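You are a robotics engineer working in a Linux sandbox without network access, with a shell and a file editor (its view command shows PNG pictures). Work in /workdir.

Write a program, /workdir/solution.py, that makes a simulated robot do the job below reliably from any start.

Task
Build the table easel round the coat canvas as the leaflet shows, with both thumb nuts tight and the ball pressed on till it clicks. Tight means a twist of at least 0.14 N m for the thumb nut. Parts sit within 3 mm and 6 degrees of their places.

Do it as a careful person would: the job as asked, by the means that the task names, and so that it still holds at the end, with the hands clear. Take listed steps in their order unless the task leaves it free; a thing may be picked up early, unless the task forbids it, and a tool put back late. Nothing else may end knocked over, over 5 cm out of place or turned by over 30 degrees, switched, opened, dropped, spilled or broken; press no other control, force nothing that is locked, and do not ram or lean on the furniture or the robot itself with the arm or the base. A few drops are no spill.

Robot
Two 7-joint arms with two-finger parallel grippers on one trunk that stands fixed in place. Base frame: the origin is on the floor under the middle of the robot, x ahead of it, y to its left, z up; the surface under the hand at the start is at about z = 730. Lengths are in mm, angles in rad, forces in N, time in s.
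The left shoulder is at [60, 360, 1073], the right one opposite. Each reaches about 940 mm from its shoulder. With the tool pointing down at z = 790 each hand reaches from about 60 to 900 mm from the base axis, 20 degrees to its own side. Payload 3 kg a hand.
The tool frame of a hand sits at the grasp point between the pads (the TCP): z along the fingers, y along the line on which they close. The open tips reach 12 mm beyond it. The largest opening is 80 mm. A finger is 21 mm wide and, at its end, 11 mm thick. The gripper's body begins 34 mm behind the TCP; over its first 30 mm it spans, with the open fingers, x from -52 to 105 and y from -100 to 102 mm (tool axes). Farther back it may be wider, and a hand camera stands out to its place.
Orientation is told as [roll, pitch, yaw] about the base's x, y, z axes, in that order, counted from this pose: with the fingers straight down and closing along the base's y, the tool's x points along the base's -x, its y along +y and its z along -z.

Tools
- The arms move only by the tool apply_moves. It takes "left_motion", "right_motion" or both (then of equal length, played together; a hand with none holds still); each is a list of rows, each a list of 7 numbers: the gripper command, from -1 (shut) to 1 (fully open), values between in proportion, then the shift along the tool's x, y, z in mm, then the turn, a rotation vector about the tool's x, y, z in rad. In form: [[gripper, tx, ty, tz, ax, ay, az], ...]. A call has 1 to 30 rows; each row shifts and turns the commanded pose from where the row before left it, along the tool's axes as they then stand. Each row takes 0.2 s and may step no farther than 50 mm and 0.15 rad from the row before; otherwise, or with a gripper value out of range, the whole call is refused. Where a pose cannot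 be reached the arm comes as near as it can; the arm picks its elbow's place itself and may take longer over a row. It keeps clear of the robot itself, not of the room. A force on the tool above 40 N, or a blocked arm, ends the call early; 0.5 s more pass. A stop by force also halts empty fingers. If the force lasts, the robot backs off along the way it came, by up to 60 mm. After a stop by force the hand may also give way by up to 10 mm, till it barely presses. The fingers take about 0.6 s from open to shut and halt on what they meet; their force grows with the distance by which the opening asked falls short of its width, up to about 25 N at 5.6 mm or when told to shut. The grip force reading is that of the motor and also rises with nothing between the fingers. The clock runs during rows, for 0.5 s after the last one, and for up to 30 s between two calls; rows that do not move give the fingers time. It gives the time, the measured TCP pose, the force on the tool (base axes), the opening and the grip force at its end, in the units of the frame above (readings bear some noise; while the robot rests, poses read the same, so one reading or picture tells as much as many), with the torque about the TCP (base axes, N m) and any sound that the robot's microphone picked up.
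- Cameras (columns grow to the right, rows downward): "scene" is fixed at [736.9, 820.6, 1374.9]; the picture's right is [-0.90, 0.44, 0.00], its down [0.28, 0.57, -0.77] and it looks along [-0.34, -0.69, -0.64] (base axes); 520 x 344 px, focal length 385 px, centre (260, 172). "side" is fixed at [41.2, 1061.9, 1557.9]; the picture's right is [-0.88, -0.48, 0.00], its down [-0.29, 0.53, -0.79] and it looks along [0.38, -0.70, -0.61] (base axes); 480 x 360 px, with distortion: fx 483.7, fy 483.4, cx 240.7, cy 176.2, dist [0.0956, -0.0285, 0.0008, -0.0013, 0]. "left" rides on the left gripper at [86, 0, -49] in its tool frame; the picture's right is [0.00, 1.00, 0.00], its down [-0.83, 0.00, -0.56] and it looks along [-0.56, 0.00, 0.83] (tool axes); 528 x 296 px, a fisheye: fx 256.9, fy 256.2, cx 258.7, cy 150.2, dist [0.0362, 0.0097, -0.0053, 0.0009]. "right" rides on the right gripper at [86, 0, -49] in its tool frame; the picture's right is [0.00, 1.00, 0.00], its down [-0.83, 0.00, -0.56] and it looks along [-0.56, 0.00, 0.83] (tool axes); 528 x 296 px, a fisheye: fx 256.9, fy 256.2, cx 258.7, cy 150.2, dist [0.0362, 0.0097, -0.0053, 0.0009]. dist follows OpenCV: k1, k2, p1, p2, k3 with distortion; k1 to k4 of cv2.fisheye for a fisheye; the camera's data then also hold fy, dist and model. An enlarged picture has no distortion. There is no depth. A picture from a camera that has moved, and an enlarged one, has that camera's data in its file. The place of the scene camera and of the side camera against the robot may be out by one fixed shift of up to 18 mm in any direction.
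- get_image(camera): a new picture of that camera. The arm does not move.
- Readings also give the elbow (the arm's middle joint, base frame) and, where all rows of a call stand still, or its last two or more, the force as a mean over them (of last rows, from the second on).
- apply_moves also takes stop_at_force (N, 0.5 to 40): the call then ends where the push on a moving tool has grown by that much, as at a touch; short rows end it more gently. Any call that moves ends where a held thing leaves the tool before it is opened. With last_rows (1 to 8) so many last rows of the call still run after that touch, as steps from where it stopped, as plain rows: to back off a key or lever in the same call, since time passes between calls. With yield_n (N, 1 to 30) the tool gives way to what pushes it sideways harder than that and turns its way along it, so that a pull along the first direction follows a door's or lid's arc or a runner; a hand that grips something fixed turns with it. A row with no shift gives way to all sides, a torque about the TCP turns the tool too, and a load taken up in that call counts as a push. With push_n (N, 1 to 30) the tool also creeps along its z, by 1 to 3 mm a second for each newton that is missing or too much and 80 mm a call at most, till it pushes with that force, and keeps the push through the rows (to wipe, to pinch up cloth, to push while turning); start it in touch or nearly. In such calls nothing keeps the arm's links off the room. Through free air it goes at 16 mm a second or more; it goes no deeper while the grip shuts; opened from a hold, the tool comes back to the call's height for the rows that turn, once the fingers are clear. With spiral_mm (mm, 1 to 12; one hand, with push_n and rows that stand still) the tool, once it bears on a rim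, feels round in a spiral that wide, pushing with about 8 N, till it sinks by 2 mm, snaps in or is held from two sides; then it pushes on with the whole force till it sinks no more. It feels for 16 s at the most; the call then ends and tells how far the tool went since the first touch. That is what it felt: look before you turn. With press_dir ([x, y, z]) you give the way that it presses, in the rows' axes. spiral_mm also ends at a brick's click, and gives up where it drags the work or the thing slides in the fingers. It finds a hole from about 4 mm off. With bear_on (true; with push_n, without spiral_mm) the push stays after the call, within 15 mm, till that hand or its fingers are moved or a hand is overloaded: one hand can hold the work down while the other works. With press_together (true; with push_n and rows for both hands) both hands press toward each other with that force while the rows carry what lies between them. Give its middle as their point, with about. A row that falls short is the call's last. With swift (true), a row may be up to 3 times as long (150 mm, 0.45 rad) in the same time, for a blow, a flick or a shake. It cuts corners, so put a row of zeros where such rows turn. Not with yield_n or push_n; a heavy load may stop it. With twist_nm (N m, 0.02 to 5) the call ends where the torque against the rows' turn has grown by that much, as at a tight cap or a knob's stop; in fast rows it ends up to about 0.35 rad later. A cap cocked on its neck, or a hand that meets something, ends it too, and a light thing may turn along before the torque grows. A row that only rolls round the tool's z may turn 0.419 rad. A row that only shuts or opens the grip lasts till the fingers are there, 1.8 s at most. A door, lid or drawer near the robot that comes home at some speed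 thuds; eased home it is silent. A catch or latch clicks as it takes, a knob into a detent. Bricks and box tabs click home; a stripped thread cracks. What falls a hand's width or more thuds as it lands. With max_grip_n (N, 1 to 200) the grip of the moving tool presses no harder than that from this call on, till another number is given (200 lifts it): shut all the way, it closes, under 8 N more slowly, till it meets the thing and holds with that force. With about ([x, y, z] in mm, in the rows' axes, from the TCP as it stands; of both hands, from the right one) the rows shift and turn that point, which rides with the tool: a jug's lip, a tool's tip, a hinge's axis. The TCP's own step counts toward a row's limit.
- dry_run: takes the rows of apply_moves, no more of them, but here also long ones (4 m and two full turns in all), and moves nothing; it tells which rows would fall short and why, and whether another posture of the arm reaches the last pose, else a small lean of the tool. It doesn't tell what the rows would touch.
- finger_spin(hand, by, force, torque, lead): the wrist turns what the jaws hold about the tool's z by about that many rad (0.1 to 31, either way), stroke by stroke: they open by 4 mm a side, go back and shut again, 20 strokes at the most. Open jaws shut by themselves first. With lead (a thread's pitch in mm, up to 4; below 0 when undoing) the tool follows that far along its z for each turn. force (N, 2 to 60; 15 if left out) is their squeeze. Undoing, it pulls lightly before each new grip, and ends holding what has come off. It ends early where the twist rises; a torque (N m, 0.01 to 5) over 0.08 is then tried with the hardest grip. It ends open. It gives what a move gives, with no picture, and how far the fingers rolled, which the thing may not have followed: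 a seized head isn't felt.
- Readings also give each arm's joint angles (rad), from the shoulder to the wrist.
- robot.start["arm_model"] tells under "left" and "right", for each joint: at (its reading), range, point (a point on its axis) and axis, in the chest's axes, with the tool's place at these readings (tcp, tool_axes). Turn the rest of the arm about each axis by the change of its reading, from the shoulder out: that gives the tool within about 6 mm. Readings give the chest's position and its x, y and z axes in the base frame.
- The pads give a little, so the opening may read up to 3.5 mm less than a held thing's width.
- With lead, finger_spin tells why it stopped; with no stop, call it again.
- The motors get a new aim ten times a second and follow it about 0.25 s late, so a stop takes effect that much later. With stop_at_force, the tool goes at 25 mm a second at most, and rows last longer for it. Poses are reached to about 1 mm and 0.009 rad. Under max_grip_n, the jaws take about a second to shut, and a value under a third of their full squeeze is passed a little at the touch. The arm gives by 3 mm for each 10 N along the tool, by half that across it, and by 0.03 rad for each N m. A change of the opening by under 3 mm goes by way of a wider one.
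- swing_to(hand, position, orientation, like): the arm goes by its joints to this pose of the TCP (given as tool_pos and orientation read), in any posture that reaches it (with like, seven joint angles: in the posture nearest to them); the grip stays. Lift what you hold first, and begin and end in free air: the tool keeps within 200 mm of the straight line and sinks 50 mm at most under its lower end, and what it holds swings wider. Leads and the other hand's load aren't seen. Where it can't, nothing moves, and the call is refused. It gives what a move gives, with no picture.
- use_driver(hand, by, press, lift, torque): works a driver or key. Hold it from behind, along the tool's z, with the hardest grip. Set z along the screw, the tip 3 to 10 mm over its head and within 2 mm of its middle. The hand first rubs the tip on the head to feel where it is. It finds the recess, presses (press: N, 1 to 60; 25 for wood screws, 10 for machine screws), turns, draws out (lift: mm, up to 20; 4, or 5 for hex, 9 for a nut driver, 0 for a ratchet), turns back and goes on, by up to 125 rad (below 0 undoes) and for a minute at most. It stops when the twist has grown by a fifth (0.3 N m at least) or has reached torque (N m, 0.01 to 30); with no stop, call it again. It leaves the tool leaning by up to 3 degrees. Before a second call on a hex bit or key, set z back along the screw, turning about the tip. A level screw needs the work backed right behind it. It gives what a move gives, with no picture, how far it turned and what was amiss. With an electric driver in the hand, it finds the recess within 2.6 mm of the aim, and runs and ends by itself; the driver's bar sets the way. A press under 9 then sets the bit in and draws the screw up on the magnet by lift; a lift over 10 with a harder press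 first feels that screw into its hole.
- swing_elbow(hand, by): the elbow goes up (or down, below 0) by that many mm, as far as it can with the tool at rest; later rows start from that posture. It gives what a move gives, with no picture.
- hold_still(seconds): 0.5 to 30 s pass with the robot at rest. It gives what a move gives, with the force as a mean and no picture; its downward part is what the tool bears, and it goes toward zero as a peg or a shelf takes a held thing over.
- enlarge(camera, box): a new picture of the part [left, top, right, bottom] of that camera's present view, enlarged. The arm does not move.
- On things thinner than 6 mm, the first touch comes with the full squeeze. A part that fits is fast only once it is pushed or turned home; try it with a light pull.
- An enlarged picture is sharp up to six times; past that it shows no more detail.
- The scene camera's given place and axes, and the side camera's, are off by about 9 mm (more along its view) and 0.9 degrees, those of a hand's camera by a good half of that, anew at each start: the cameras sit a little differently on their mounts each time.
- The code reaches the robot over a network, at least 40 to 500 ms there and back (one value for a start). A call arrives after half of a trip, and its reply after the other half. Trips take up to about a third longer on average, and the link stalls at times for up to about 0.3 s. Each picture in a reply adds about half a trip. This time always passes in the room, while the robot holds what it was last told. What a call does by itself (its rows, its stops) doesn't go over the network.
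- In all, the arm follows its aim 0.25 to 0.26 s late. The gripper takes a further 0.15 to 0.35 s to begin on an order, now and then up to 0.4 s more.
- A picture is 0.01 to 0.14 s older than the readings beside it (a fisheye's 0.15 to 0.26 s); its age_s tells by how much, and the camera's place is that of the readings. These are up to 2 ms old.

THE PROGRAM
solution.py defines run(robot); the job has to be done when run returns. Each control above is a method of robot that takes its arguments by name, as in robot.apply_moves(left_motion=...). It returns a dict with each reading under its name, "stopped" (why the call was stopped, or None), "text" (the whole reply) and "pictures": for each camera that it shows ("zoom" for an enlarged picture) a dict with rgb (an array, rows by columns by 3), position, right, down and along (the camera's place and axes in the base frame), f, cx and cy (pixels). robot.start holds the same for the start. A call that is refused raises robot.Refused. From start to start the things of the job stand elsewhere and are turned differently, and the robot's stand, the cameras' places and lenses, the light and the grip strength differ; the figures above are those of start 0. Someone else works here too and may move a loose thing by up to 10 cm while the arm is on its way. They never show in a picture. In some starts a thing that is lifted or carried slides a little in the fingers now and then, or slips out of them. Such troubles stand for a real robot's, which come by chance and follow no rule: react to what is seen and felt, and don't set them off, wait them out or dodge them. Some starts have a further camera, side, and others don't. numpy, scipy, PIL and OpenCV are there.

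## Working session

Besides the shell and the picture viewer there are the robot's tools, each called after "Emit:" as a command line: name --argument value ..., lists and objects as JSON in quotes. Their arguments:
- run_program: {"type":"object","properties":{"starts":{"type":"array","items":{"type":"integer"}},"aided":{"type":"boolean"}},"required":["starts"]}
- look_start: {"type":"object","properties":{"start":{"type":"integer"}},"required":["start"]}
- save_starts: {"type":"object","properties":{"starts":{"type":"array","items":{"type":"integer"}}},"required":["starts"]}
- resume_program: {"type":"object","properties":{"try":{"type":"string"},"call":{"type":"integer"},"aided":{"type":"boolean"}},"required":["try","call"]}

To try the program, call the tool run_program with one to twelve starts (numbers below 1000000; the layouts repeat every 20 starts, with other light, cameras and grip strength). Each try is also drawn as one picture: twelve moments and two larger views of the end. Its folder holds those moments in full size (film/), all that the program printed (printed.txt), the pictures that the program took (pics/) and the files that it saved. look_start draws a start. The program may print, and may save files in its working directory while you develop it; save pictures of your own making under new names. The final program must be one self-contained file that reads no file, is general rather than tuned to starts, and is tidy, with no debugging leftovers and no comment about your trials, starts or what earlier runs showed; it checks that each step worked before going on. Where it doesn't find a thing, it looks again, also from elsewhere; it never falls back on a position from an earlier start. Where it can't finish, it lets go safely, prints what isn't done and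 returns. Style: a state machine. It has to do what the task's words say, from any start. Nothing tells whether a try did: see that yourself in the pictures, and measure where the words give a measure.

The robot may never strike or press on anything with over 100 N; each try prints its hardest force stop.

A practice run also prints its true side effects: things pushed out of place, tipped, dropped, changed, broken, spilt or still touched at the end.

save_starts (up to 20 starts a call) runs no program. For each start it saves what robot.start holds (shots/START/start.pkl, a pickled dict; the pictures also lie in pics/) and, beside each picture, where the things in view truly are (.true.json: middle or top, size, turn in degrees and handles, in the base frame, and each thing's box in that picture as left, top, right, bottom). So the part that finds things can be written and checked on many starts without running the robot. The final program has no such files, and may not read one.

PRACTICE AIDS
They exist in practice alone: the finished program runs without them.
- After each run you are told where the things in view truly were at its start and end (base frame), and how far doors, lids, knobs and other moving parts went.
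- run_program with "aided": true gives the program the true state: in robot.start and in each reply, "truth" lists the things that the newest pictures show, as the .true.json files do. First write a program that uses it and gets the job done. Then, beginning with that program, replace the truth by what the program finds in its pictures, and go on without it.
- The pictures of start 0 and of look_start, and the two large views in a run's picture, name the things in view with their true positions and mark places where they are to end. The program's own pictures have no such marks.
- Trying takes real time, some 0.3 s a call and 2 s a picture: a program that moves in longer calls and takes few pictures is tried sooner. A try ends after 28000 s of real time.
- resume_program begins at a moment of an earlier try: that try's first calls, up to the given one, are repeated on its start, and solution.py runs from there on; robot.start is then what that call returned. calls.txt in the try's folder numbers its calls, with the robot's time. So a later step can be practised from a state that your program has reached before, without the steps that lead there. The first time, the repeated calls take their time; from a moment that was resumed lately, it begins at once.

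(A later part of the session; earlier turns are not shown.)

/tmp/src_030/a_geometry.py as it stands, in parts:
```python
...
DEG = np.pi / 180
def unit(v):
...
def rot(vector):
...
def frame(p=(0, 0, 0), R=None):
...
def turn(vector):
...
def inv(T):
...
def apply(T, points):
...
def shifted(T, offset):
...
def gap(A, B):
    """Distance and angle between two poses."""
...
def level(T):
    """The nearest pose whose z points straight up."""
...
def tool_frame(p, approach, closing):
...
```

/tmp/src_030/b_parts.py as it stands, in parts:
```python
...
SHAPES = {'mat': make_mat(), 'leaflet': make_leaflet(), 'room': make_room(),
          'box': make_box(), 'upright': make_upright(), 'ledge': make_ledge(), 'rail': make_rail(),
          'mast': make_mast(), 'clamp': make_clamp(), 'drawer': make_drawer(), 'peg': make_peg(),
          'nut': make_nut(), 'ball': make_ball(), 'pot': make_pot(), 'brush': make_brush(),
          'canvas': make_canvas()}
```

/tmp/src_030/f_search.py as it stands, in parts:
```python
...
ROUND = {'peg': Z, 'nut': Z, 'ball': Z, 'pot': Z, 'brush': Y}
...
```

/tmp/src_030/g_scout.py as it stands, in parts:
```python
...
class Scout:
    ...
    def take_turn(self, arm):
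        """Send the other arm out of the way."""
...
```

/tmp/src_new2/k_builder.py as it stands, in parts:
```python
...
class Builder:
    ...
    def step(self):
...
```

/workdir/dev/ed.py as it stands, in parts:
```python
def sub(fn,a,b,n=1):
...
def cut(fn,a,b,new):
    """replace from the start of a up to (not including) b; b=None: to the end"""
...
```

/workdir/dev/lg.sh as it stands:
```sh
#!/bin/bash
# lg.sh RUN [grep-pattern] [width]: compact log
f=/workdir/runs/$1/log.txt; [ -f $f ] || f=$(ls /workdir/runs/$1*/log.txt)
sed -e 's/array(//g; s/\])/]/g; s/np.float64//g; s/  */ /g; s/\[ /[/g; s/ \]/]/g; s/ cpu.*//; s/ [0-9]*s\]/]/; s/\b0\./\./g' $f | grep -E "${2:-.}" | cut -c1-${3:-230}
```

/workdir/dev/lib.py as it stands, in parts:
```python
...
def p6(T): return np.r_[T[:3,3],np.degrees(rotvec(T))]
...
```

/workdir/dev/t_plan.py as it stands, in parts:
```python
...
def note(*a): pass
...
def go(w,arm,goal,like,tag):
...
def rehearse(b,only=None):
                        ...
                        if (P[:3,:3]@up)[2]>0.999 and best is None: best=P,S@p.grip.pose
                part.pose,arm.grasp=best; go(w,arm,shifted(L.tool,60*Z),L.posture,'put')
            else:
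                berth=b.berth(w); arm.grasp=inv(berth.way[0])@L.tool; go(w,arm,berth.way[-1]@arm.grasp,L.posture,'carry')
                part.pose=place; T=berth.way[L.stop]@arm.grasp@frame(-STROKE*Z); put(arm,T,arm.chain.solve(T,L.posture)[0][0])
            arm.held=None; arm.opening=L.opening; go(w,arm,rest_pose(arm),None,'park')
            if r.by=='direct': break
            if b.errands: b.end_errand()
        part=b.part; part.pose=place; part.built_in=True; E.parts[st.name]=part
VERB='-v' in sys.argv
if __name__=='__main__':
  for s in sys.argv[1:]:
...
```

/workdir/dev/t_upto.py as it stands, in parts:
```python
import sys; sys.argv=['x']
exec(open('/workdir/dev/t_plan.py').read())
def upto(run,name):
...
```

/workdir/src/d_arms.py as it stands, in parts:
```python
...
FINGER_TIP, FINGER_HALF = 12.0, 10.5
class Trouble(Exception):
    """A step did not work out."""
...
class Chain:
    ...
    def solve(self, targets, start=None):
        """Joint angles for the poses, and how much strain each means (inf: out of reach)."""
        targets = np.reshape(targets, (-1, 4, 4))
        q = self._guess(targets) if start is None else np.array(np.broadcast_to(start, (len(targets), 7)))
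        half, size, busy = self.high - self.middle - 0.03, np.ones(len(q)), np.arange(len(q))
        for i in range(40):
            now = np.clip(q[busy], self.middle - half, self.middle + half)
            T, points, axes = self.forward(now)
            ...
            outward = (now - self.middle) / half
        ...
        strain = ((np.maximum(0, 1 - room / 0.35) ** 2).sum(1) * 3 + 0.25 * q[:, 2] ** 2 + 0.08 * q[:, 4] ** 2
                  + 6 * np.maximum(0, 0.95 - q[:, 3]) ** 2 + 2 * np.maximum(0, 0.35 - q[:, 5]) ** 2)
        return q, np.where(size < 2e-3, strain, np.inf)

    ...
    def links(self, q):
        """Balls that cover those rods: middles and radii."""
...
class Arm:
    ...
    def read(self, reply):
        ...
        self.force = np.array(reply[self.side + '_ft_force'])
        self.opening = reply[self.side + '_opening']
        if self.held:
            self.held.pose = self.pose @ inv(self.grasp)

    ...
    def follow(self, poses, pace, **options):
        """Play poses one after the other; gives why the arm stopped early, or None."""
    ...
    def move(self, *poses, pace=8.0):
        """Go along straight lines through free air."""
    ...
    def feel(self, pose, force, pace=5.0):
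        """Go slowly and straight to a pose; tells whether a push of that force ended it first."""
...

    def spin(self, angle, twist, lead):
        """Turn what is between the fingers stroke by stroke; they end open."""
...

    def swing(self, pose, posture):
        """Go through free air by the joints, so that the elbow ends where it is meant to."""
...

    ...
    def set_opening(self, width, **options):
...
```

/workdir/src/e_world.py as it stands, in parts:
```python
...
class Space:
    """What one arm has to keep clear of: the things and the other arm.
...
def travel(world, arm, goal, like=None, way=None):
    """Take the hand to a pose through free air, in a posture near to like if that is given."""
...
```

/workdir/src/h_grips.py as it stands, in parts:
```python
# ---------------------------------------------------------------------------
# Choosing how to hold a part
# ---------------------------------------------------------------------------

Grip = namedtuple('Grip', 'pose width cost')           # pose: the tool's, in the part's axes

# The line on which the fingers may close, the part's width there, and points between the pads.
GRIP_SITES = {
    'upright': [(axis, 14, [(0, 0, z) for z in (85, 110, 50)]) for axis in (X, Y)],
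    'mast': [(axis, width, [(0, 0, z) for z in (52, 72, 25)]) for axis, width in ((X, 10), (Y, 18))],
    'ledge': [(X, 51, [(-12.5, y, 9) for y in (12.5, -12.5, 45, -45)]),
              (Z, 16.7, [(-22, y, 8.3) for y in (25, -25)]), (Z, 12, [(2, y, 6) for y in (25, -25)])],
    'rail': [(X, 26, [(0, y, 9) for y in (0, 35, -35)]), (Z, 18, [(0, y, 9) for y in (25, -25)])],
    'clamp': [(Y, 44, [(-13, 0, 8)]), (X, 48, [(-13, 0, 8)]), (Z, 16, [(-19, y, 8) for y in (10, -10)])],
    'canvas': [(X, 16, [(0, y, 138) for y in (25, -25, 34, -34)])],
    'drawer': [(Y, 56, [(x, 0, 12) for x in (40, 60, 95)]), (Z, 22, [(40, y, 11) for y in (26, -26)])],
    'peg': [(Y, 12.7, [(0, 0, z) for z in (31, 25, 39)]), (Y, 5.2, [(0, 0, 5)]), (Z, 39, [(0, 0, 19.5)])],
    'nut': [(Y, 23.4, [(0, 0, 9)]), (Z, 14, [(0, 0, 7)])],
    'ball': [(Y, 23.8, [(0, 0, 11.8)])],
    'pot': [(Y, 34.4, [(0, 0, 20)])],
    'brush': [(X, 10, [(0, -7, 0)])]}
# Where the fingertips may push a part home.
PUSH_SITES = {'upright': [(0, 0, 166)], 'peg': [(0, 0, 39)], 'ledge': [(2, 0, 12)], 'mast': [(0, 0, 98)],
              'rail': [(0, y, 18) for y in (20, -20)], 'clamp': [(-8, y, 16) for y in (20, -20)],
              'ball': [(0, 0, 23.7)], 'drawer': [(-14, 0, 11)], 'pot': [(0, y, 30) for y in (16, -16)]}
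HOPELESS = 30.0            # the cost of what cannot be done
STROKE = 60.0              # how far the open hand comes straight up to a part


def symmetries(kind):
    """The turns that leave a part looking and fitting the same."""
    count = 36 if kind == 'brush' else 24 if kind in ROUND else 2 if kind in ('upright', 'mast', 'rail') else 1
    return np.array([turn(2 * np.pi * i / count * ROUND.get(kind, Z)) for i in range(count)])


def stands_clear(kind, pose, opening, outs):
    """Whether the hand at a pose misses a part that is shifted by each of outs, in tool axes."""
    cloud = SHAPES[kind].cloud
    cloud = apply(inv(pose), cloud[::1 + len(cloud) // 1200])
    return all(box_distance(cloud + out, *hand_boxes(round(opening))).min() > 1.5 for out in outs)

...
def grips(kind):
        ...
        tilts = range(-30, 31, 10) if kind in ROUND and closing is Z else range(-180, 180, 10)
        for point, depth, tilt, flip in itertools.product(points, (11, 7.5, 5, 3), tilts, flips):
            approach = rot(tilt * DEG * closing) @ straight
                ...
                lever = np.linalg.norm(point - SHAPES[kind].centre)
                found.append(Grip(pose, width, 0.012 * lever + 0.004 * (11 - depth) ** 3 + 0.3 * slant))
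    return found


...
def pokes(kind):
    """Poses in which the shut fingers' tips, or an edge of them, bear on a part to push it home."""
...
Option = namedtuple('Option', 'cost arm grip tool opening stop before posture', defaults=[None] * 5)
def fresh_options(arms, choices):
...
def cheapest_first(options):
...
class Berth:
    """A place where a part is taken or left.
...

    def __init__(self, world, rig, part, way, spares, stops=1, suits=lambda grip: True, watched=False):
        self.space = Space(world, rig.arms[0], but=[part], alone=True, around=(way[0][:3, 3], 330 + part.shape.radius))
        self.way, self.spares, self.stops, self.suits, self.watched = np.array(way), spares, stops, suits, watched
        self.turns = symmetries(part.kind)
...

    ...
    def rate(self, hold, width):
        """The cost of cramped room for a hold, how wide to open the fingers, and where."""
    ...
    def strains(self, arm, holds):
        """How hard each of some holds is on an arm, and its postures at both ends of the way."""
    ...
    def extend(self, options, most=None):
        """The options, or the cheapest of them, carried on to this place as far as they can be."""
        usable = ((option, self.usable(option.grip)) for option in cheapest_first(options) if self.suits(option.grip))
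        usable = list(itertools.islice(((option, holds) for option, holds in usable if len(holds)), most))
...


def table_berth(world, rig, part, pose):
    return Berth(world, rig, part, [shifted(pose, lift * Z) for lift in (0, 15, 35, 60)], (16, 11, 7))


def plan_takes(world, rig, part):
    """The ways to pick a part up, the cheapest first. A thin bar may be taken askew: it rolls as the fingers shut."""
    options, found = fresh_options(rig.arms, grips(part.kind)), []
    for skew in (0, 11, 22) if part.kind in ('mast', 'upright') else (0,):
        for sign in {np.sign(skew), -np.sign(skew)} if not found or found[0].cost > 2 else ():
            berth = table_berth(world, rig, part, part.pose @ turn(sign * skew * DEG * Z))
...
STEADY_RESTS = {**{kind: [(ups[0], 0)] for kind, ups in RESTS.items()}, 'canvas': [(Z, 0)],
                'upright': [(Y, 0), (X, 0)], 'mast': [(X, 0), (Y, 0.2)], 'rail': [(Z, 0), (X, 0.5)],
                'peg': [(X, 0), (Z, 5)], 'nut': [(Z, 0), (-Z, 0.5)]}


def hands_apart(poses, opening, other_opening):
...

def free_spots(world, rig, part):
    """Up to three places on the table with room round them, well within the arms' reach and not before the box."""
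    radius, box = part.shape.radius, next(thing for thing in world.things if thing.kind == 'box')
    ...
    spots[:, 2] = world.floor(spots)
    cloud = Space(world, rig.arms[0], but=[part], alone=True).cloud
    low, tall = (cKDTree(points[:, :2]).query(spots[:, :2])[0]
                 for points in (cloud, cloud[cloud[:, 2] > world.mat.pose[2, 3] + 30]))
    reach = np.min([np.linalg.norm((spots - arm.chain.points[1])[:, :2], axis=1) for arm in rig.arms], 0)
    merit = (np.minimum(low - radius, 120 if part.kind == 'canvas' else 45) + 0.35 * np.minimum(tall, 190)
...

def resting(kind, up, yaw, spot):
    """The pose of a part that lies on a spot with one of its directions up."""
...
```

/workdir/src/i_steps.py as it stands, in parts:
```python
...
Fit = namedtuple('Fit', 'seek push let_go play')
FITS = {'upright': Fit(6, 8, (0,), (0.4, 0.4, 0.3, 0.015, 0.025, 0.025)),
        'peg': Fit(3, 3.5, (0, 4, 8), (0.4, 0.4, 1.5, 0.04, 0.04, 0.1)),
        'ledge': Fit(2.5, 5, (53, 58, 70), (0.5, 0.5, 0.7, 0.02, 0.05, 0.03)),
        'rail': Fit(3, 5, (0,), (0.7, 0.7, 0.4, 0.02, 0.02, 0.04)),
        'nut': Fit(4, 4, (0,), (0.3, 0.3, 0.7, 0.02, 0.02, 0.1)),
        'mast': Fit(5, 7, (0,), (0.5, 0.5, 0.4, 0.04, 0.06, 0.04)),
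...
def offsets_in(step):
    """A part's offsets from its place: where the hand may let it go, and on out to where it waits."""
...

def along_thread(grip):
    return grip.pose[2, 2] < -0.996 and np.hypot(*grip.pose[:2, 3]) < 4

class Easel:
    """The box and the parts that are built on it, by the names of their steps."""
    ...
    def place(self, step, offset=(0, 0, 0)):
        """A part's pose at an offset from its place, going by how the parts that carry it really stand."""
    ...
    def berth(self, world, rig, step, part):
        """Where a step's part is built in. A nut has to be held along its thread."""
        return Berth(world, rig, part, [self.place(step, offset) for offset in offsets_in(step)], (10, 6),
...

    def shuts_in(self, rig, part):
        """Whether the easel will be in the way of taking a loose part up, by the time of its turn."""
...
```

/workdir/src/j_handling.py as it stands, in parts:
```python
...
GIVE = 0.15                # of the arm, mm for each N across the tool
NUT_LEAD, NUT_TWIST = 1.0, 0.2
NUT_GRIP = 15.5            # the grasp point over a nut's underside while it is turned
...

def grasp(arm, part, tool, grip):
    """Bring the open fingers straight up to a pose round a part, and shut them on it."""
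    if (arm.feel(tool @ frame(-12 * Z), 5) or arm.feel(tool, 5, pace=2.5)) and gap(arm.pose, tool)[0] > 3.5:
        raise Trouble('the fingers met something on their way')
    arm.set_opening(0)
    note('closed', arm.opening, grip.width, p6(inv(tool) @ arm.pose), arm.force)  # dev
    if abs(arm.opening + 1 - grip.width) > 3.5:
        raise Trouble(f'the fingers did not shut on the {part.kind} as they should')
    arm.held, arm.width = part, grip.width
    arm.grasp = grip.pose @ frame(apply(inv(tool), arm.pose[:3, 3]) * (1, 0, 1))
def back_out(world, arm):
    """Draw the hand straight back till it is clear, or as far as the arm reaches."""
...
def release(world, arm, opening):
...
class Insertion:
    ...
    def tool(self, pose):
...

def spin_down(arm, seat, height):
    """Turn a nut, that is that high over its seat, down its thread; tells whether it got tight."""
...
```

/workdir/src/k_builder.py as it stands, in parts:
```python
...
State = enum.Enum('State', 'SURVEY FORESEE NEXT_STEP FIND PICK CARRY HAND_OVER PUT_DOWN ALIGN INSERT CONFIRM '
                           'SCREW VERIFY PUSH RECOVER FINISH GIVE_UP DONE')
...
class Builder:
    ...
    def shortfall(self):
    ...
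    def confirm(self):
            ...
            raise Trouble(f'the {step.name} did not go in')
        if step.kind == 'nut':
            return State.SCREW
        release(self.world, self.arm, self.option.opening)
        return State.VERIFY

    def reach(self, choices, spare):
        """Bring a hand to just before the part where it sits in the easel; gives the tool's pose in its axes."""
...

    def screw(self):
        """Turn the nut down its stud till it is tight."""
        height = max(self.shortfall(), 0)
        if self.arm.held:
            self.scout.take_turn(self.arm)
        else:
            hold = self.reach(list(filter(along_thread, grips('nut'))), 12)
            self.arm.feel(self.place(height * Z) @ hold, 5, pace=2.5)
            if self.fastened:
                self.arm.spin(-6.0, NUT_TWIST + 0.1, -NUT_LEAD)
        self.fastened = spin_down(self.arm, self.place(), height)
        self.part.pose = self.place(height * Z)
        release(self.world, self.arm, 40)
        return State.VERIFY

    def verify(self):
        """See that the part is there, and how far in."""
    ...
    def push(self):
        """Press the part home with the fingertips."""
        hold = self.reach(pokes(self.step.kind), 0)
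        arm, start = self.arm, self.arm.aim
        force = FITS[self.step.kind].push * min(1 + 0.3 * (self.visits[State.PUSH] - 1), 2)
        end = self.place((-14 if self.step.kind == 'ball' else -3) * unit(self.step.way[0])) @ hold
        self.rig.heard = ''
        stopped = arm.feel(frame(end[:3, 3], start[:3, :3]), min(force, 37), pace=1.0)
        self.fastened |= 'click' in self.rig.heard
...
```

```bash
cd /workdir && cat > /tmp/e.py <<'E'
exec(open('/workdir/dev/ed.py').read())
sub('d_arms.py',"""                  + 6 * np.maximum(0, 0.95 - q[:, 3]) ** 2 + 2 * np.maximum(0, 0.35 - q[:, 5]) ** 2)""",
"""                  + 6 * np.maximum(0, 0.95 - q[:, 3]) ** 2 + 40 * np.maximum(0, 0.75 - q[:, 3]) ** 2
                  + 2 * np.maximum(0, 0.35 - q[:, 5]) ** 2)""")
cut('d_arms.py',"    def spin(self","    def swing(self","")
sub('d_arms.py',"""        self.opening = reply[self.side + '_opening']
""","""        self.opening = reply[self.side + '_opening']
        self.moment = np.array(reply[self.side + '_moment'])  # dev
""")
# nuts
H='j_handling.py'
cut(H,"NUT_LEAD, NUT_TWIST","TIPS = ","")
sub(H,'''def grasp(arm, part, tool, grip):
    """Bring the open fingers straight up to a pose round a part, and shut them on it."""
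    if (arm.feel(tool @ frame(-12 * Z), 5) or arm.feel(tool, 5, pace=2.5)) and gap(arm.pose, tool)[0] > 3.5:
        raise Trouble('the fingers met something on their way')
    arm.set_opening(0)
    note('closed', arm.opening, grip.width, p6(inv(tool) @ arm.pose), arm.force)  # dev
    if abs(arm.opening + 1 - grip.width) > 3.5:
        raise Trouble(f'the fingers did not shut on the {part.kind} as they should')
''','''def come_up(arm, tool):
    """Bring the open fingers straight up to a pose round a part."""
    if (arm.feel(tool @ frame(-12 * Z), 5) or arm.feel(tool, 5, pace=2.5)) and gap(arm.pose, tool)[0] > 3.5:
        raise Trouble('the fingers met something on their way')


def shut_on(arm, width, force=FULL_GRIP):
    arm.set_opening(0, max_grip_n=force)
    if abs(arm.opening + 1 - width) > (3.5 if width > 6 else 2.8):
        raise Trouble(f'the fingers shut to {arm.opening:.0f} mm on a part that is {width:.0f} mm wide')


def grasp(arm, part, tool, grip):
    come_up(arm, tool)
    shut_on(arm, grip.width)
    note('closed', arm.opening, grip.width, p6(inv(tool) @ arm.pose), arm.force)  # dev
''')
sub(H,"TIPS = ","FULL_GRIP = 200.0\nTIPS = ")
cut(H,"def spin_down",None,'''# ---------------------------------------------------------------------------
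# Turning a thumb nut
# ---------------------------------------------------------------------------

NUT_WIDTH, NUT_LEAD = 23.4, 1.0
NUT_TWIST = 0.21           # N m; a good margin over what counts as tight
NUT_TOUCH = 0.09           # the twist that tells of the seat
LIGHT_GRIP = 10.0          # the fingers slip at this grip before the box would turn


def plan_stroke(world, rig, nut, seat):
    """The best run of tool poses clockwise round a nut, and the option that it begins with.

    The tool leans as far as the arm's reach calls for, and still turns about the thread.
    """
    berth, best = Berth(world, rig, nut, [seat, seat @ frame(2 * Z)], (9,)), (HOPELESS, None, None)
    turns = symmetries('nut')[::-1]
    for arm, lean in itertools.product(rig.arms, np.arange(-32, 33, 8) * DEG):
        height = 3 + FINGER_TIP * np.cos(lean) + FINGER_HALF * abs(np.sin(lean))
        holds = turns @ tool_frame(height * Z, rot(lean * Y) @ -Z, Y)
        costs, postures, _ = berth.strains(arm, holds)
        for i in np.flatnonzero(costs < 5):
            costs[i] += berth.rate(holds[i], NUT_WIDTH)[0] + HOPELESS * (berth.space.links(postures[i], arm) < 20)
        for first, count in itertools.product(range(len(turns)), range(4, 14)):
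            run = np.arange(first, first + count) % len(turns)
            cost = costs[run].max() + 10 / count + 2 * abs(lean)
            if cost < best[0] and np.abs(np.diff(postures[run], axis=0)).max() < 0.7:
                rises = NUT_LEAD / len(turns) * np.arange(count)[::-1]
                stroke = [seat @ frame(rise * Z) @ hold for rise, hold in zip(rises, holds[run])]
                best = cost, stroke, Option(cost, arm, None, stroke[0], NUT_WIDTH + 9, posture=postures[first])
    if not best[1]:
        raise Trouble('the fingers cannot get at the thumb nut')
    return best[1:]


def turn_once(arm, stroke, pace, grip, twist):
    """Grip a nut, turn it along some poses, and come back open; tells whether a twist ended the turn."""
    opening = 40 * (arm.grip + 1)
    shut_on(arm, NUT_WIDTH, grip)
    before = arm.force, arm.moment  # dev
    stopped = arm.follow(stroke[1:], pace, twist_nm=twist)
    note('  stroke', stopped, gap(stroke[0], arm.pose), 'F', before[0], arm.force, 'M', before[1], arm.moment, arm.opening)  # dev
    arm.set_opening(opening)
    arm.move(*stroke[np.argmin([gap(pose, arm.pose)[1] for pose in stroke])::-1], pace=18)
    if stopped and 'twist' not in stopped and 'torque' not in stopped:
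        raise Trouble(f'the turn of the thumb nut was stopped: {stopped}')
    return bool(stopped)


def screw_down(arm, stroke, height):
    """Turn a nut, that is about that high over its seat, down its thread; tells whether it got tight."""
    for _ in range(int((height + 2) / NUT_LEAD * 24 / (len(stroke) - 1)) + 1):
        if turn_once(arm, stroke, 18, LIGHT_GRIP, NUT_TOUCH):
            if any(turn_once(arm, stroke[:4], 3.8, FULL_GRIP, NUT_TWIST) for _ in range(3)):
                return True
    return False


def unscrew(arm, stroke, turns):
    arm.move(*stroke, pace=18)
    for _ in range(int(turns * 24 / (len(stroke) - 1)) + 1):
        turn_once(arm, stroke[::-1], 10, FULL_GRIP, 2 * NUT_TWIST)
    arm.move(*stroke[::-1], pace=18)
''')
S='i_steps.py'
cut(S,"def along_thread","class Easel","")
cut(S,'''        """Where a step's part is built in.''','''    def shuts_in''','''        """Where a step's part is built in."""
        return Berth(world, rig, part, [self.place(step, offset) for offset in offsets_in(step)], (10, 6),
                     len(FITS[step.kind].let_go), watched=True)

''')
sub(S,"'nut': Fit(4, 4, (0,),","'nut': Fit(4, 4, (4.5,),")
G='h_grips.py'
sub(G,"stops=1, suits=lambda grip: True, watched=False","stops=1, watched=False")
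sub(G,"self.way, self.spares, self.stops, self.suits, self.watched = np.array(way), spares, stops, suits, watched","self.way, self.spares, self.stops, self.watched = np.array(way), spares, stops, watched")
sub(G," for option in cheapest_first(options) if self.suits(option.grip))"," for option in cheapest_first(options))")
sub(G,'''def free_spots(world, rig, part):
    """Up to three places on the table with room round them, well within the arms' reach and not before the box."""''',
'''def free_spots(world, arms, part):
    """Up to three places on the table with room round them, well within some arms' reach and not before the box."""''')
sub(G,"Space(world, rig.arms[0], but=[part], alone=True).cloud","Space(world, arms[0], but=[part], alone=True).cloud")
sub(G,"reach = np.min([np.linalg.norm((spots - arm.chain.points[1])[:, :2], axis=1) for arm in rig.arms], 0)","reach = np.max([np.linalg.norm((spots - arm.chain.points[1])[:, :2], axis=1) for arm in arms], 0)")
cut(G,"def resting","Route = ",'''def resting(kind, up, yaw, spot, slant=0.0):
    """The pose of a part that lies on a spot with one of its directions up, or is held just over it at a slant."""
    shape = SHAPES[kind]
    pose = frame(R=rot(yaw * Z) @ swing(up, Z) @ rot(slant * Y)) @ frame(-shape.centre)
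    return shifted(pose, spot + (3 * bool(slant) - apply(pose, shape.vertices)[:, 2].min()) * Z)


def plan_stopover(world, rig, part, holds, leaves):
    """Ways to put a held part down where it can be taken anew, the cheapest first."""
    found, kind = [], part.kind
    spots = list(free_spots(world, [holds[0].arm, (leaves[0] if leaves[0].tool is not None else holds[0]).arm], part))

    @functools.lru_cache(maxsize=None)
    def onward(spot, up, yaw):
        berth = table_berth(world, rig, part, resting(kind, up, yaw, spot))
        return min([option.cost for option in berth.extend(leaves, 10)], default=7)

    for slant in (0, 0.42, -0.42) if kind in SETTLING else (0,):
        for spot, (up, cost) in itertools.product(spots, STEADY_RESTS[kind]):
            alike = kind in ROUND and abs(up @ ROUND[kind]) > 0.99
            yaws = (0, -0.5, 0.5) if kind == 'canvas' else (0,) if alike and not slant else np.arange(8) * np.pi / 4
            cost += 1.5 * bool(slant)
            for yaw in yaws if not found or holds[0].cost + cost + leaves[0].cost < found[0].cost - 0.3 else ():
                for put in table_berth(world, rig, part, resting(kind, up, yaw, spot, slant)).extend(holds, 8)[:1]:
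                    if not found or put.cost + cost + leaves[0].cost < found[0].cost:
                        total = put.cost + cost + onward(tuple(spot), tuple(up), yaw * (not alike))
                        found = cheapest_first([*found, put._replace(cost=total)])
    return found


''')
sub(G,"""'nut': [(Z, 0), (-Z, 0.5)]}
""","""'nut': [(Z, 0), (-Z, 0.5)]}
SETTLING = ('nut', 'rail', 'peg')                      # these settle if they are let go at a slant
""")
B='k_builder.py'
sub(B,"""        if step.kind == 'nut':
            return State.SCREW
        release(self.world, self.arm, self.option.opening)
        return State.VERIFY
""","""        release(self.world, self.arm, self.option.opening)
        return State.SCREW if step.kind == 'nut' else State.VERIFY
""")
cut(B,"    def reach(self","    def verify(self",'''    def screw(self):
        """Turn the nut down its stud till it is tight. One that has bound on the way is first turned back."""
        stroke, self.option = plan_stroke(self.world, self.rig, self.part, self.place())
        note('stroke plan', self.option.arm.side, self.option.cost, len(stroke), stroke[0][:3, 2], stroke[-1][:3, 2], self.option.posture)  # dev
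        arm = self.arm = self.scout.take_turn(self.option.arm)
        arm.set_opening(self.option.opening)
        travel(self.world, arm, stroke[0] @ frame(-STROKE * Z), self.option.posture)
        come_up(arm, stroke[0])
        if self.fastened:
            unscrew(arm, stroke, 1.5)
        self.fastened = screw_down(arm, stroke, max(self.shortfall(), 0) + 1.5 * self.fastened)
        back_out(self.world, arm)
        arm.set_opening(60, max_grip_n=FULL_GRIP)
        return State.VERIFY

''')
sub(B,"""        hold = self.reach(pokes(self.step.kind), 0)
        arm, start = self.arm, self.arm.aim
""","""        axis, out = unit(self.step.way[0]), self.shortfall() + 12
        way = [self.place(short * axis) for short in np.linspace(0, out, int(out / 18) + 2)]
        options = Berth(self.world, self.rig, self.part, way, (0,)).extend(
            fresh_options(self.rig.arms, pokes(self.step.kind)))
        if not options:
            raise Trouble(f'the fingers cannot get at the {self.step.name}')
        option = self.option = options[0]
        arm, hold = self.scout.take_turn(option.arm), inv(way[0]) @ option.tool
        self.arm, start = arm, way[-1] @ hold
        note('reach', arm.side, option.cost, p6(hold), option.tool[:3, 2])  # dev
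        arm.set_opening(0)
        travel(self.world, arm, start @ frame(-30 * Z), option.posture)
        arm.move(start)
""")
sub(B,"""        end = self.place((-14 if self.step.kind == 'ball' else -3) * unit(self.step.way[0])) @ hold
""","""        end = self.place((-14 if self.step.kind == 'ball' else -3) * axis) @ hold
""")
sub(B,"arm.feel(frame(end[:3, 3], start[:3, :3]), min(force, 37), pace=1.0)","arm.feel(end, min(force, 37), pace=1.0)")
E
python3 /tmp/e.py && python3 build.py dev && cat >> dev/t_plan.py <<'E'
E
python3 - <<'E'
s=open('/workdir/dev/t_plan.py').read()
s=s.replace("        part=b.part; part.pose=place; part.built_in=True; E.parts[st.name]=part","""        part=b.part; part.pose=place; part.built_in=True; E.parts[st.name]=part
        if st.kind=='nut':
            t=time.time(); S,o=plan_stroke(w,rig,part,place); print(f'     stroke {o.arm.side} {o.cost:.1f} n={len(S)} lean {np.degrees(np.arccos(min(1,-S[0][:3,2]@place[:3,2]))):.0f} {time.time()-t:.0f}s')""")
open('/workdir/dev/t_plan.py','w').write(s)
E
(OPENBLAS_NUM_THREADS=1 python3 dev/t_plan.py 030_start3 030_start15 030_start0 030_start12 > /tmp/p1.txt 2>&1 & OPENBLAS_NUM_THREADS=1 python3 dev/t_plan.py 030_start10 030_start5 030_start1 030_start2 > /tmp/p2.txt 2>&1; wait); cat /tmp/p1.txt /tmp/p2.txt
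```

```text
3022 lines
start 030_start3 [637.44 129.63 738.23]
  errands [] 18s
   peg cost 8.5 -> errands ['canvas'] 19s
  right peg       canvas 2s stop r 0.8/4.2 at [  0.  25. 139.] z [ 0. -0. -1.] -> [ 592. -423.  869.] z [ 0.  0. -1.] 0
     stroke left 1.8 n=13 lean 0 1s
     stroke left 1.8 n=13 lean 0 1s
  ball            ball 6s hand r 1.1/5.8 at [2. 0. 5.] z [ 0.2  0.  -1. ] -> [0. 0. 8.] z [-0.3  0.  -0.9] 0
  brush           brush 4s dire l 1.2/3.6 at [ 0. -7.  9.] z [ 0.   0.2 -1. ] -> [575. 147. 794.] z [ 0.6  0.2 -0.8] 3
  total 82s
start 030_start15 [737.22 130.54 737.81]
  errands [] 13s
  FAIL right peg [847.46  40.31 746.49] [ 0.6  -0.79 -0.15]
  left peg        peg 77s stop r 2.8/7.5 at [-13.   0.  20.] z [-0.1  0.2 -1. ] -> [616. -95. 755.] z [ 0.  0. -1.] 0
     stroke left 2.7 n=9 lean 16 1s
     stroke left 2.2 n=11 lean 8 1s
  clamp           clamp 4s stop r 1.0/5.4 at [-13.   0.  16.] z [ 0.1  0.2 -1. ] -> [ 602. -101.  757.] z [-0.4  0.  -0.9] 0
  brush           brush 3s dire r 1.2/3.6 at [ 0. -7. -7.] z [-0. -0. -1.] -> [676. 148. 792.] z [ 0.6  0.  -0.8] 3
  total 131s
start 030_start0 [587.56 180.06 738.49]
  errands [] 14s
  right peg       peg 19s stop l 1.7/6.7 at [-11.   0.  20.] z [ 0.  0. -1.] -> [484.  18. 754.] z [ 0. -0. -1.] 0
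     stroke left 1.8 n=13 lean 0 2s
     stroke left 1.8 n=13 lean 0 2s
  brush           brush 5s dire l 1.3/3.7 at [ 0. -7.  9.] z [ 0.   0.2 -1. ] -> [525. 197. 794.] z [ 0.6  0.2 -0.8] 3
  total 77s
start 030_start12 [537.19  30.   738.38]
  errands [] 17s
  right peg       peg 97s stop l 3.2/8.4 at [-11.   0.  20.] z [ 0.4  0.1 -0.9] -> [729. 362. 747.] z [ 0.   0.1 -1. ] 0
     RRT take 4 1s
     RRT carry 5 2s
   rail cost 30.0 -> errands ['mast'] 1s
  head rail       mast 9s stop l 3.9/7.3 at [ 0.  9. 52.] z [-0.2  0.2 -1. ] -> [761. 333. 748.] z [-0.1  0.1 -1. ] 0
     stroke right 1.8 n=13 lean 0 1s
     stroke left 1.8 n=13 lean 0 1s
  mast            mast 8s stop l 0.9/4.7 at [ 0.  7. 52.] z [ 0. -0. -1.] -> [522. 275. 754.] z [ 0.  0. -1.] 0
  clamp           clamp 4s hand r 2.7/6.5 at [-13.   0.  -5.] z [-0.3  0.6 -0.7] -> [-7.  0. 12.] z [ 0.5  0.  -0.9] 0
  total 181s
start 030_start10 [687.71  80.47 737.96]
  errands [] 18s
   peg cost 30.0 -> errands ['canvas'] 19s
  left peg        canvas 2s stop r 0.8/4.2 at [  0. -25. 139.] z [ 0. -0. -1.] -> [ 579. -616.  869.] z [ 0.  0. -1.] 0
  left peg        peg 19s hand r 1.0/5.6 at [7. 0. 5.] z [ 0.3  0.3 -0.9] -> [36.  0. -0.] z [-0.9 -0.  -0.5] 0
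     stroke left 2.2 n=11 lean 8 1s
     stroke left 1.8 n=13 lean 0 1s
  ball            ball 7s hand r 0.5/5.1 at [-0.  0.  7.] z [-0.1 -0.2 -1. ] -> [-0. -0.  5.] z [ 0.   0.3 -0.9] 0
   drawer cost 30.0 -> errands ['pot'] 3s
  drawer          pot 2s stop l 0.1/2.6 at [ 0.  0. 21.] z [ 0.  0. -1.] -> [642. 358. 759.] z [ 0.  0. -1.] 0
  brush           brush 3s dire r 1.5/3.8 at [ 0. -7. -7.] z [ 0. -0. -1.] -> [627.  98. 792.] z [ 0.6  0.  -0.8] 3
  total 102s
start 030_start5 [587.32 180.32 738.29]
  errands [] 13s
   peg cost 30.0 -> errands ['canvas'] 2s
  right peg       canvas 2s stop r 0.8/4.2 at [  0.  25. 139.] z [ 0. -0. -1.] -> [ 502. -433.  869.] z [ 0.  0. -1.] 0
  right peg       peg 1s dire l 3.0/3.7 at [10.  0. 39.] z [ 0.2 -0.3 -0.9] -> [592. 135. 827.] z [ 0.2 -0.5 -0.9] 1
  head rail       rail 8s hand l 0.5/5.5 at [ 6. 25.  9.] z [-0.1 -0.2 -1. ] -> [-58.  -5.  16.] z [ 0.5  0.9 -0.1] 0
     stroke left 1.8 n=13 lean 0 2s
     stroke left 1.8 n=13 lean 0 1s
  brush           brush 4s dire l 1.2/3.6 at [ 0. -7.  9.] z [ 0.   0.2 -1. ] -> [525. 198. 794.] z [ 0.6  0.2 -0.8] 3
  total 61s
start 030_start1 [737.89 -20.25 737.53]
  errands [] 16s
  right peg       peg 27s hand r 1.6/5.8 at [7. 0. 5.] z [ 0. -0. -1.] -> [34.  0. 12.] z [-0.6 -0.  -0.8] 0
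Traceback (most recent call last):
  File "/workdir/dev/t_plan.py", line 69, in <module>
    print('start',s,b.scout.box.pose[:3,3],flush=True); rehearse(b); print(f'  total {time.time()-t:.0f}s')
                                                        ~~~~~~~~^^^
  File "/workdir/dev/t_plan.py", line 47, in rehearse
    go(w,arm,next(meetings(w,arm,L)),None,'meet'); arm.held=None; put(arm,rest_pose(arm),arm.chain.solve(rest_pose(arm))[0][0]); break
    ~~^^^^^^^^^^^^^^^^^^^^^^^^^^^^^^^^^^^^^^^^^^^
  File "/workdir/dev/t_plan.py", line 14, in go
    t=time.time(); way=plan_travel(w,arm,goal,like); how=''
                       ~~~~~~~~~~~^^^^^^^^^^^^^^^^^
  File "/workdir/src/e_world.py", line 208, in plan_travel
    ends = [(pose, space.room(pose, q)) for pose, q in ((arm.pose, arm.q), (goal, last))]
                   ~~~~~~~~~~^^^^^^^^^
  File "/workdir/src/e_world.py", line 127, in room
    room = np.minimum(room, self.load(arm.held.shape, pose @ inv(arm.grasp)))
                                                             ~~~^^^^^^^^^^^
  File "/workdir/src/a_geometry.py", line 47, in inv
    return frame(-T[:3, :3].T @ T[:3, 3], T[:3, :3].T)
                  ~^^^^^^^^
TypeError: 'NoneType' object is not subscriptable
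```

```bash
cd /workdir && sed -n '/^def lay_flat/,/^def [a-z]*_print/p' src/f_search.py | head -60; grep -n "^def " src/f_search.py src/c_vision.py
```

```text
def lay_flat(world, kind, pose, views, others):
    """The nearest pose in which a part lies squarely on the table, if the pictures allow it; else its own."""
    shape, up = SHAPES[kind], pose[2, :3]
    rests = [*unit(RESTS[kind]), *np.eye(3), *-np.eye(3)]
    if kind in ROUND:
        rests = [ROUND[kind], -ROUND[kind], unit(up * (1 - ROUND[kind]))]
    rest = max(rests, key=lambda rest: rest @ up)
    if rest @ up < (0.85 if kind == 'ball' else 0.97):
        return pose
    flat = nudge(pose, apply(pose, shape.centre), np.r_[0, 0, 0, rotvec(swing(pose[:3, :3] @ rest, Z))])
    lift = world.lift(shape, flat)
    flat = fit(shape, shifted(flat, -lift * (lift < 4) * Z), views, (1.5, 1, 0.7),
               (3, 3, 0.2 if lift < 4 else 2, 0.001, 0.001, 0.1), others)
    shares = [agreement(shape, T, views, others, 0.8)[0] for T in (flat, pose)]
    note('lay flat', kind, np.degrees(np.arccos(min(rest @ up, 1))), lift, tuple(shares))  # dev
    return flat if shares[0] > shares[1] - 0.04 else pose


def find_mat(views):
    """The pose of the one large green rectangle on the table, or None."""
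    step = 6.0
    axes = np.arange(0, 1300, step), np.arange(-900, 900, step)
    ground = np.dstack([*np.meshgrid(*axes, indexing='ij'), np.full((len(axes[0]), len(axes[1])), TABLE_HEIGHT)])
    total, weights = 0, 0.01
    for view in views:
        pixels = view.project_sheet(ground)
        free = np.zeros(view.rgb.shape[:2], np.uint8)
        for shape, pose in view.screens:
            paint(view, free, shape, pose)
        weight = view.contains(pixels) * (1.0 - sample(free, pixels))
        tint = sample(tints(view), pixels)
        tint -= np.median(tint[weight > 0], 0)
        total, weights = total + weight * ramp(tint[..., 0], -0.12, -0.24) * (tint[..., 2] < 0), weights + weight
    green, best = (total / weights).astype(np.float32), (0.3, None)
    square = np.dstack(np.meshgrid(*[np.arange(-72, 73) * step] * 2, indexing='ij'))
    for yaw in np.arange(-88, 90, 2) * DEG:
        out = (np.abs(square @ rot(yaw * Z)[:2, :2]) - MAT_HALF).max(2)
        inner, outer = (out < 0) & (out > -25), (out > 0) & (out < 25)
        scores = cv2.filter2D(green, -1, (inner / inner.sum() - outer / outer.sum()).astype(np.float32))
        if scores.max() > best[0]:
            place = ground[np.unravel_index(scores.argmax(), scores.shape)]
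            best = scores.max(), frame(place + MAT_THICKNESS * Z, rot(yaw * Z))
    return best[1]


def face_points(x, *patches):
    """Points on an upright face, for patches given as (y values, z values)."""
    return np.array([(x, y, z) for ys, zs in patches for y in ys for z in zs], float)


# The dark and the blank places of the two printed things.
PRINTS = {
    'leaflet': (apply(PAGE, face_points(0, ((-148, -120, -92), (30, 55, 78)), ((142, 160, 178), (220,)),
                                        ((22, 40, 55), (32,)), ((40,), (55, 70)), ((-80,), (147,)))),
                apply(PAGE, face_points(0, ((-170, -70), (30, 55, 78)), ((142, 160, 178), (197, 250)),
                                        ((0, 80), (32, 70)), ((-108, -52), (147,))))),
    'canvas': (face_points(-8, ((-16, 0, 16), (25, 45, 62)), ((-9, 9), (92, 104))),
               face_points(-8, ((-43, 43), (25, 50, 75, 130)), ((-28, 28), (135,))))}


src/f_search.py:20:def ramp(values, low, high):
src/f_search.py:24:def tints(view):
src/f_search.py:29:def pixel_grid(view, step=1):
src/f_search.py:33:def paint(view, mask, shape, pose, corner=(0, 0)):
src/f_search.py:93:def colour_match(kind, pose, colours):
src/f_search.py:99:def plan_view(colours, material, points):
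src/f_search.py:110:def grid_step(kind):
src/f_search.py:115:def footprints(kind):
src/f_search.py:135:def guesses(world, kind, colours, middle, half, places):
src/f_search.py:163:def best_views(views, point, count):
src/f_search.py:169:def lookalikes(kind, pose):
src/f_search.py:182:def identify(world, kind, poses, colours, others):
src/f_search.py:204:def find_parts(world, kinds, views, known, middle, half, hint=None):
src/f_search.py:232:def lay_flat(world, kind, pose, views, others):
src/f_search.py:250:def find_mat(views):
src/f_search.py:277:def face_points(x, *patches):
src/f_search.py:292:def find_print(kind, views, around, reach, others=()):
src/c_vision.py:73:def screened(eye, points, solids):
src/c_vision.py:87:def camera_pose(picture):
src/c_vision.py:93:def sample(image, pixels):
src/c_vision.py:99:def visible_edges(shape, pose, view, others=()):
src/c_vision.py:114:def nearest_edges(view, pixels, normals, reach):
src/c_vision.py:132:def pixel_rates(view, world, normals):
src/c_vision.py:139:def edge_misses(shape, pose, view, reach, others):
src/c_vision.py:152:def nudge(pose, centre, step):
src/c_vision.py:158:def difference(shape, pose, other):
src/c_vision.py:163:def robust_step(J, residual, weight, spread, prior, drift):
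src/c_vision.py:172:def fit(shape, pose, views, reaches=(4, 2.5, 1.5, 1, 0.6, 0.6), sigma=(10, 10, 10, 0.3, 0.3, 0.3),
src/c_vision.py:193:def agreement(shape, pose, views, others=(), within=0.5):
src/c_vision.py:206:def lever(offset):
src/c_vision.py:213:def certainty(sigma, thing=None, axes=None):
src/c_vision.py:219:def best_fit(shape, starts, views, others, sigma, margin=0.0):
src/c_vision.py:231:def edge_equations(thing, view, reach, screens):
src/c_vision.py:243:def adjust(ties, views, reaches, screens):
src/c_vision.py:282:def calibrate(things, views, reaches):
```

```bash
cd /workdir && for r in runs/02[2-9]* runs/030*; do [ -f $r/log.txt ] && dev/lg.sh $(basename $r) 'pushed|reach |\] put' 200 | sed "s/^/$(basename $r) /" | head -6; done | head -40; cat dev/x_touch.py | head -30
```

```text
022_start0 [263] pushed False [1.29 .9 -2.24 -.04 .07 .04]
026_start4 [159] pushed False [1.55 .68 .64 .04 -.28 -.02]
026_start4 [170] pushed False [1.78 .84 .2 .19 -.24 -.27]
026_start4 [312] pushed False [-.89 -.19 -1.61 .03 -.03 .32]
030_start1 [132] reach left .57 [-27.97 . 18.69 177.27 . 31.26] [.34 . -.94]
030_start1 [139] pushed False [-.19 -.2 2. -. .12 .03] [.6 .6 -1.2] False
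030_start2 [178] reach left .04 [. -. 178. 180. -. .] [-.14 -. -.99]
030_start2 [185] pushed False [.93 -1.02 .01 -. -.21 .] [1.1 .8 3.1] False
030_start2 [282] put [-.87 .42 -.21 -.12 . -.23]
arm=b.rig.arms[1]
arm.move(frame((560,-470,1000),TOOL_DOWN)); arm.set_opening(0)
def low(R,op):
    c=box_corners(*hand_boxes(op)).reshape(-1,3)@R.T; i=c[:,2].argmin(); return -c[i,2],i//8
for op,v in ((0,(0,0,0)),(0,(0,15,0)),(0,(0,-15,0)),(0,(0,30,0)),(0,(0,-30,0)),(0,(0,-42,0)),(0,(0,42,0)),(0,(0,-55,0)),(0,(0,55,0)),(0,(12,0,0)),(0,(22,0,0)),(0,(32,0,0)),(0,(-32,0,0)),(30,(0,0,0)),(30,(20,0,0))):
    if abs(op-arm.opening)>5: arm.set_opening(op)
    R=rot(np.pi/2*Z)@TOOL_DOWN@rot(np.radians(v)); h,part=low(R,op)
    arm.move(frame((560,-470,850),R)); arm.move(frame((560,-470,730+h+12),R),pace=15)
    s=arm.feel(frame((560,-470,730+max(h-25,6)),R),3,pace=1.0)
    note(op,v,'model',low(arm.pose[:3,:3],op),'touch',s,arm.pose[2,3]-730)
    arm.move(frame((560,-470,850),R))
```

```bash
cd /workdir && grep -l "touch" runs/*/log.txt | head -3; grep -h "'\?model" runs/*/log.txt | sed 's/np.float64//g; s/np.int64//g' | head -20; dev/lg.sh 030_start1 | sed -n '/pushed/,+6p' | head -10;  dev/lg.sh 030_start1 | grep -B12 'reach ' | head -14
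```

```text
runs/013_start0/log.txt
runs/026_start0/log.txt
[5 14s] 0 (0.0, 0.0, 0.0) model (12.04, 0.0) touch True 11.9
[9 21s] 0 (0.0, 15.0, 0.0) model (13.96, 3.0) touch True 14.3
[13 30s] 0 (0.0, -15.0, 0.0) model (13.92, 0.0) touch True 14.4
[17 39s] 0 (0.0, 30.0, 0.0) model (14.89, 0.0) touch True 15.7
[21 48s] 0 (0.0, -30.0, 0.0) model (14.89, 0.0) touch True 15.6
[25 56s] 0 (0.0, -42.0, 0.0) model (29.68, 9.0) touch True 27.3
[29 66s] 0 (0.0, 42.0, 0.0) model (14.97, 3.0) touch True 16.0
[33 77s] 0 (0.0, -55.0, 0.0) model (54.24, 10.0) touch True 49.6
[37 88s] 0 (0.0, 55.0, 0.0) model (16.68, 8.0) touch True 16.7
[41 97s] 0 (12.0, 0.0, 0.0) model (14.39, 3.0) touch True 13.9
[45 105s] 0 (22.0, 0.0, 0.0) model (15.98, 3.0) touch True 15.1
[49 113s] 0 (32.0, 0.0, 0.0) model (23.79, 6.0) touch True 23.9
[53 123s] 0 (-32.0, 0.0, 0.0) model (23.66, 6.0) touch True 24.1
[58 133s] 30 (0.0, 0.0, 0.0) model (12.02, 0.0) touch True 12.2
[62 141s] 30 (20.0, 0.0, 0.0) model (20.83, 3.0) touch True 20.3
[7 20s] 60 model 36.0 every row is in reach False [ 0.78 -0.35  1.1  -0.1  -0.06  0.19]
[9 22s] 40 model 16.0 every row is in reach False [ 0.71 -0.85  1.2  -0.07 -0.15  0.08]
[11 23s] 30 model 6.5 every row is in reach False [-0.   -0.85  1.   -0.15 -0.06  0.08]
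[13 25s] 20 model 6.5 every row is in reach False [-0.78 -0.92  0.6  -0.07 -0.15  0.08]
[15 26s] 10 model 6.5 every row is in reach False [-0.78 -1.77  0.3  -0.15 -0.06  0.08]
[139] pushed False [-.19 -.2 2. -. .12 .03] [.6 .6 -1.2] False
[142] == drawer VERIFY
[147] REFUSED swing_to it found no way there; nothing moved
[158] box [.65 .57 -.28 .01 -. -.01] .88 1533
[158] easel [738.36 -19.98 737.55 . -. .09] [[-. , -.03, -.02], [.07, .25, .01], [-. , .07, .08], [.02, .08, .06]]
[158] locate [-.04 -.63 -.31 .14 .22 .16] .77 94
[158] == drawer NEXT_STEP
[121] == drawer CONFIRM
[124] in hand [-.08 . -.52 .07 -.04 .09] .77
[125] box [-.16 1.33 .02 -. -. .39] .76 532
[125] easel [738.92 -19.8 737.55 . -. -.16] [[-.01, .05, .04], [.01, -.05, .01], [.01, -.04, .01]]
[125] joint [-.18 . .14 .01 -.12 .05] supports [[., ., ., ., ., .]]
[125] confirm [-60.81 -.77 .12 -.08 -.17 .14]
[126] released [-.1 -.5 .2] 66.3
[127] == drawer VERIFY
[131] box [-.76 -.22 .17 -. -. .36] .8 1355
[131] easel [737.92 -20.18 737.56 -. -. .06] [[-.04, .05, .11], [.02, -.06, .03], [.02, -.06, .02]]
[131] locate [-60.26 .08 -.99 -.12 .11 .06] .87 584
[131] == drawer PUSH
[132] reach left .57 [-27.97 . 18.69 177.27 . 31.26] [.34 . -.94]
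```

```bash
cd /workdir && cat > /tmp/e.py <<'E'
exec(open('/workdir/dev/ed.py').read())
G='h_grips.py'
cut(G,"def table_berth","def plan_takes",'''def table_berth(world, rig, part, pose):
    """The berth of a part that lies about. A round one is turned till the fingers can close on it level."""
    if part.kind in ROUND:
        axis, closing, up = ROUND[part.kind], GRIP_SITES[part.kind][0][0], pose[2, :3]
        pose = pose @ turn(np.arctan2(-up @ closing, up @ np.cross(axis, closing)) * axis)
    return Berth(world, rig, part, [shifted(pose, lift * Z) for lift in (0, 15, 35, 60)], (16, 11, 7))


''')
sub(G,"(11, 7.5, 5, 3)","(11, 7.5, 4.7, 3)")
sub(G,"0.004 * (11 - depth) ** 3","0.003 * (11 - depth) ** 3")
sub('/workdir/dev/t_plan.py',"                go(w,arm,next(meetings","                arm.grasp=p.grip.pose; go(w,arm,next(meetings")
E
python3 /tmp/e.py && python3 build.py dev; (OPENBLAS_NUM_THREADS=1 python3 dev/t_plan.py 030_start0 030_start12 018_start4 018_start6 018_start7 > /tmp/p1.txt 2>&1 & OPENBLAS_NUM_THREADS=1 python3 dev/t_plan.py 030_start1 030_start2 018_start8 018_start9 > /tmp/p2.txt 2>&1; wait); cat /tmp/p1.txt /tmp/p2.txt | grep -v "stroke.*lean 0\|brush  "
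```

```text
3026 lines
start 030_start0 [587.56 180.06 738.49]
  errands [] 17s
  right peg       peg 18s stop l 1.5/6.3 at [-11.   0.  20.] z [ 0.  0. -1.] -> [484.  18. 754.] z [-0. -0. -1.] 0
  total 74s
start 030_start12 [537.19  30.   738.38]
  errands [] 15s
  right peg       peg 86s stop l 2.7/7.7 at [-11.   0.  20.] z [ 0.4  0.1 -0.9] -> [729. 362. 747.] z [ 0.   0.1 -1. ] 0
     RRT take 4 1s
     RRT carry 5 2s
   rail cost 30.0 -> errands ['mast'] 1s
  head rail       mast 9s stop l 3.6/7.0 at [ 0. 10. 52.] z [-0.2  0.3 -0.9] -> [502. 275. 757.] z [-0.3  0.  -0.9] 0
  clamp           clamp 5s hand r 1.9/5.7 at [-13.   0.  -3.] z [-0.4  0.7 -0.6] -> [-8.  0.  9.] z [ 0.6  0.  -0.8] 0
  total 161s
start 018_start4 [687.29  79.76 738.08]
  errands [] 13s
Traceback (most recent call last):
  File "/workdir/dev/t_plan.py", line 69, in <module>
    print('start',s,b.scout.box.pose[:3,3],flush=True); rehearse(b); print(f'  total {time.time()-t:.0f}s')
                                                        ~~~~~~~~^^^
  File "/workdir/dev/t_plan.py", line 38, in rehearse
    try: s=b.find()
           ~~~~~~^^
  File "/workdir/src/k_builder.py", line 161, in find
    wanted = self.errands[-1] if self.errands else Thing(self.step.kind, self.place())
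                                                                         ~~~~~~~~~~^^
TypeError: 'NoneType' object is not callable
start 030_start1 [737.89 -20.25 737.53]
  errands [] 17s
  right peg       peg 20s hand r 1.4/5.6 at [7. 0. 5.] z [ 0. -0. -1.] -> [34.  0. 12.] z [-0.6 -0.  -0.8] 0
     stroke right 2.8 n=8 lean 16 1s
     stroke left 3.1 n=8 lean 24 1s
  total 66s
start 030_start2 [687.63 -20.21 737.92]
  errands [] 10s
   nut cost 30.0 -> errands ['canvas'] 1s
  right thumb nut canvas 2s stop r 0.8/4.3 at [  0. -25. 139.] z [ 0. -0. -1.] -> [ 580. -697.  869.] z [ 0.  0. -1.] 0
     stroke left 2.2 n=11 lean 8 1s
  ball            ball 0s dire r 3.4/3.6 at [-9.  0. 13.] z [ 0.3  0.8 -0.5] -> [ 748.  -29. 1021.] z [-0.   1.  -0.2] 0
  total 42s
start 018_start8 [687.35 -69.61 738.05]
  errands [] 12s
Traceback (most recent call last):
  File "/workdir/dev/t_plan.py", line 69, in <module>
    print('start',s,b.scout.box.pose[:3,3],flush=True); rehearse(b); print(f'  total {time.time()-t:.0f}s')
                                                        ~~~~~~~~^^^
  File "/workdir/dev/t_plan.py", line 38, in rehearse
    try: s=b.find()
           ~~~~~~^^
  File "/workdir/src/k_builder.py", line 161, in find
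    wanted = self.errands[-1] if self.errands else Thing(self.step.kind, self.place())
                                                                         ~~~~~~~~~~^^
TypeError: 'NoneType' object is not callable
```

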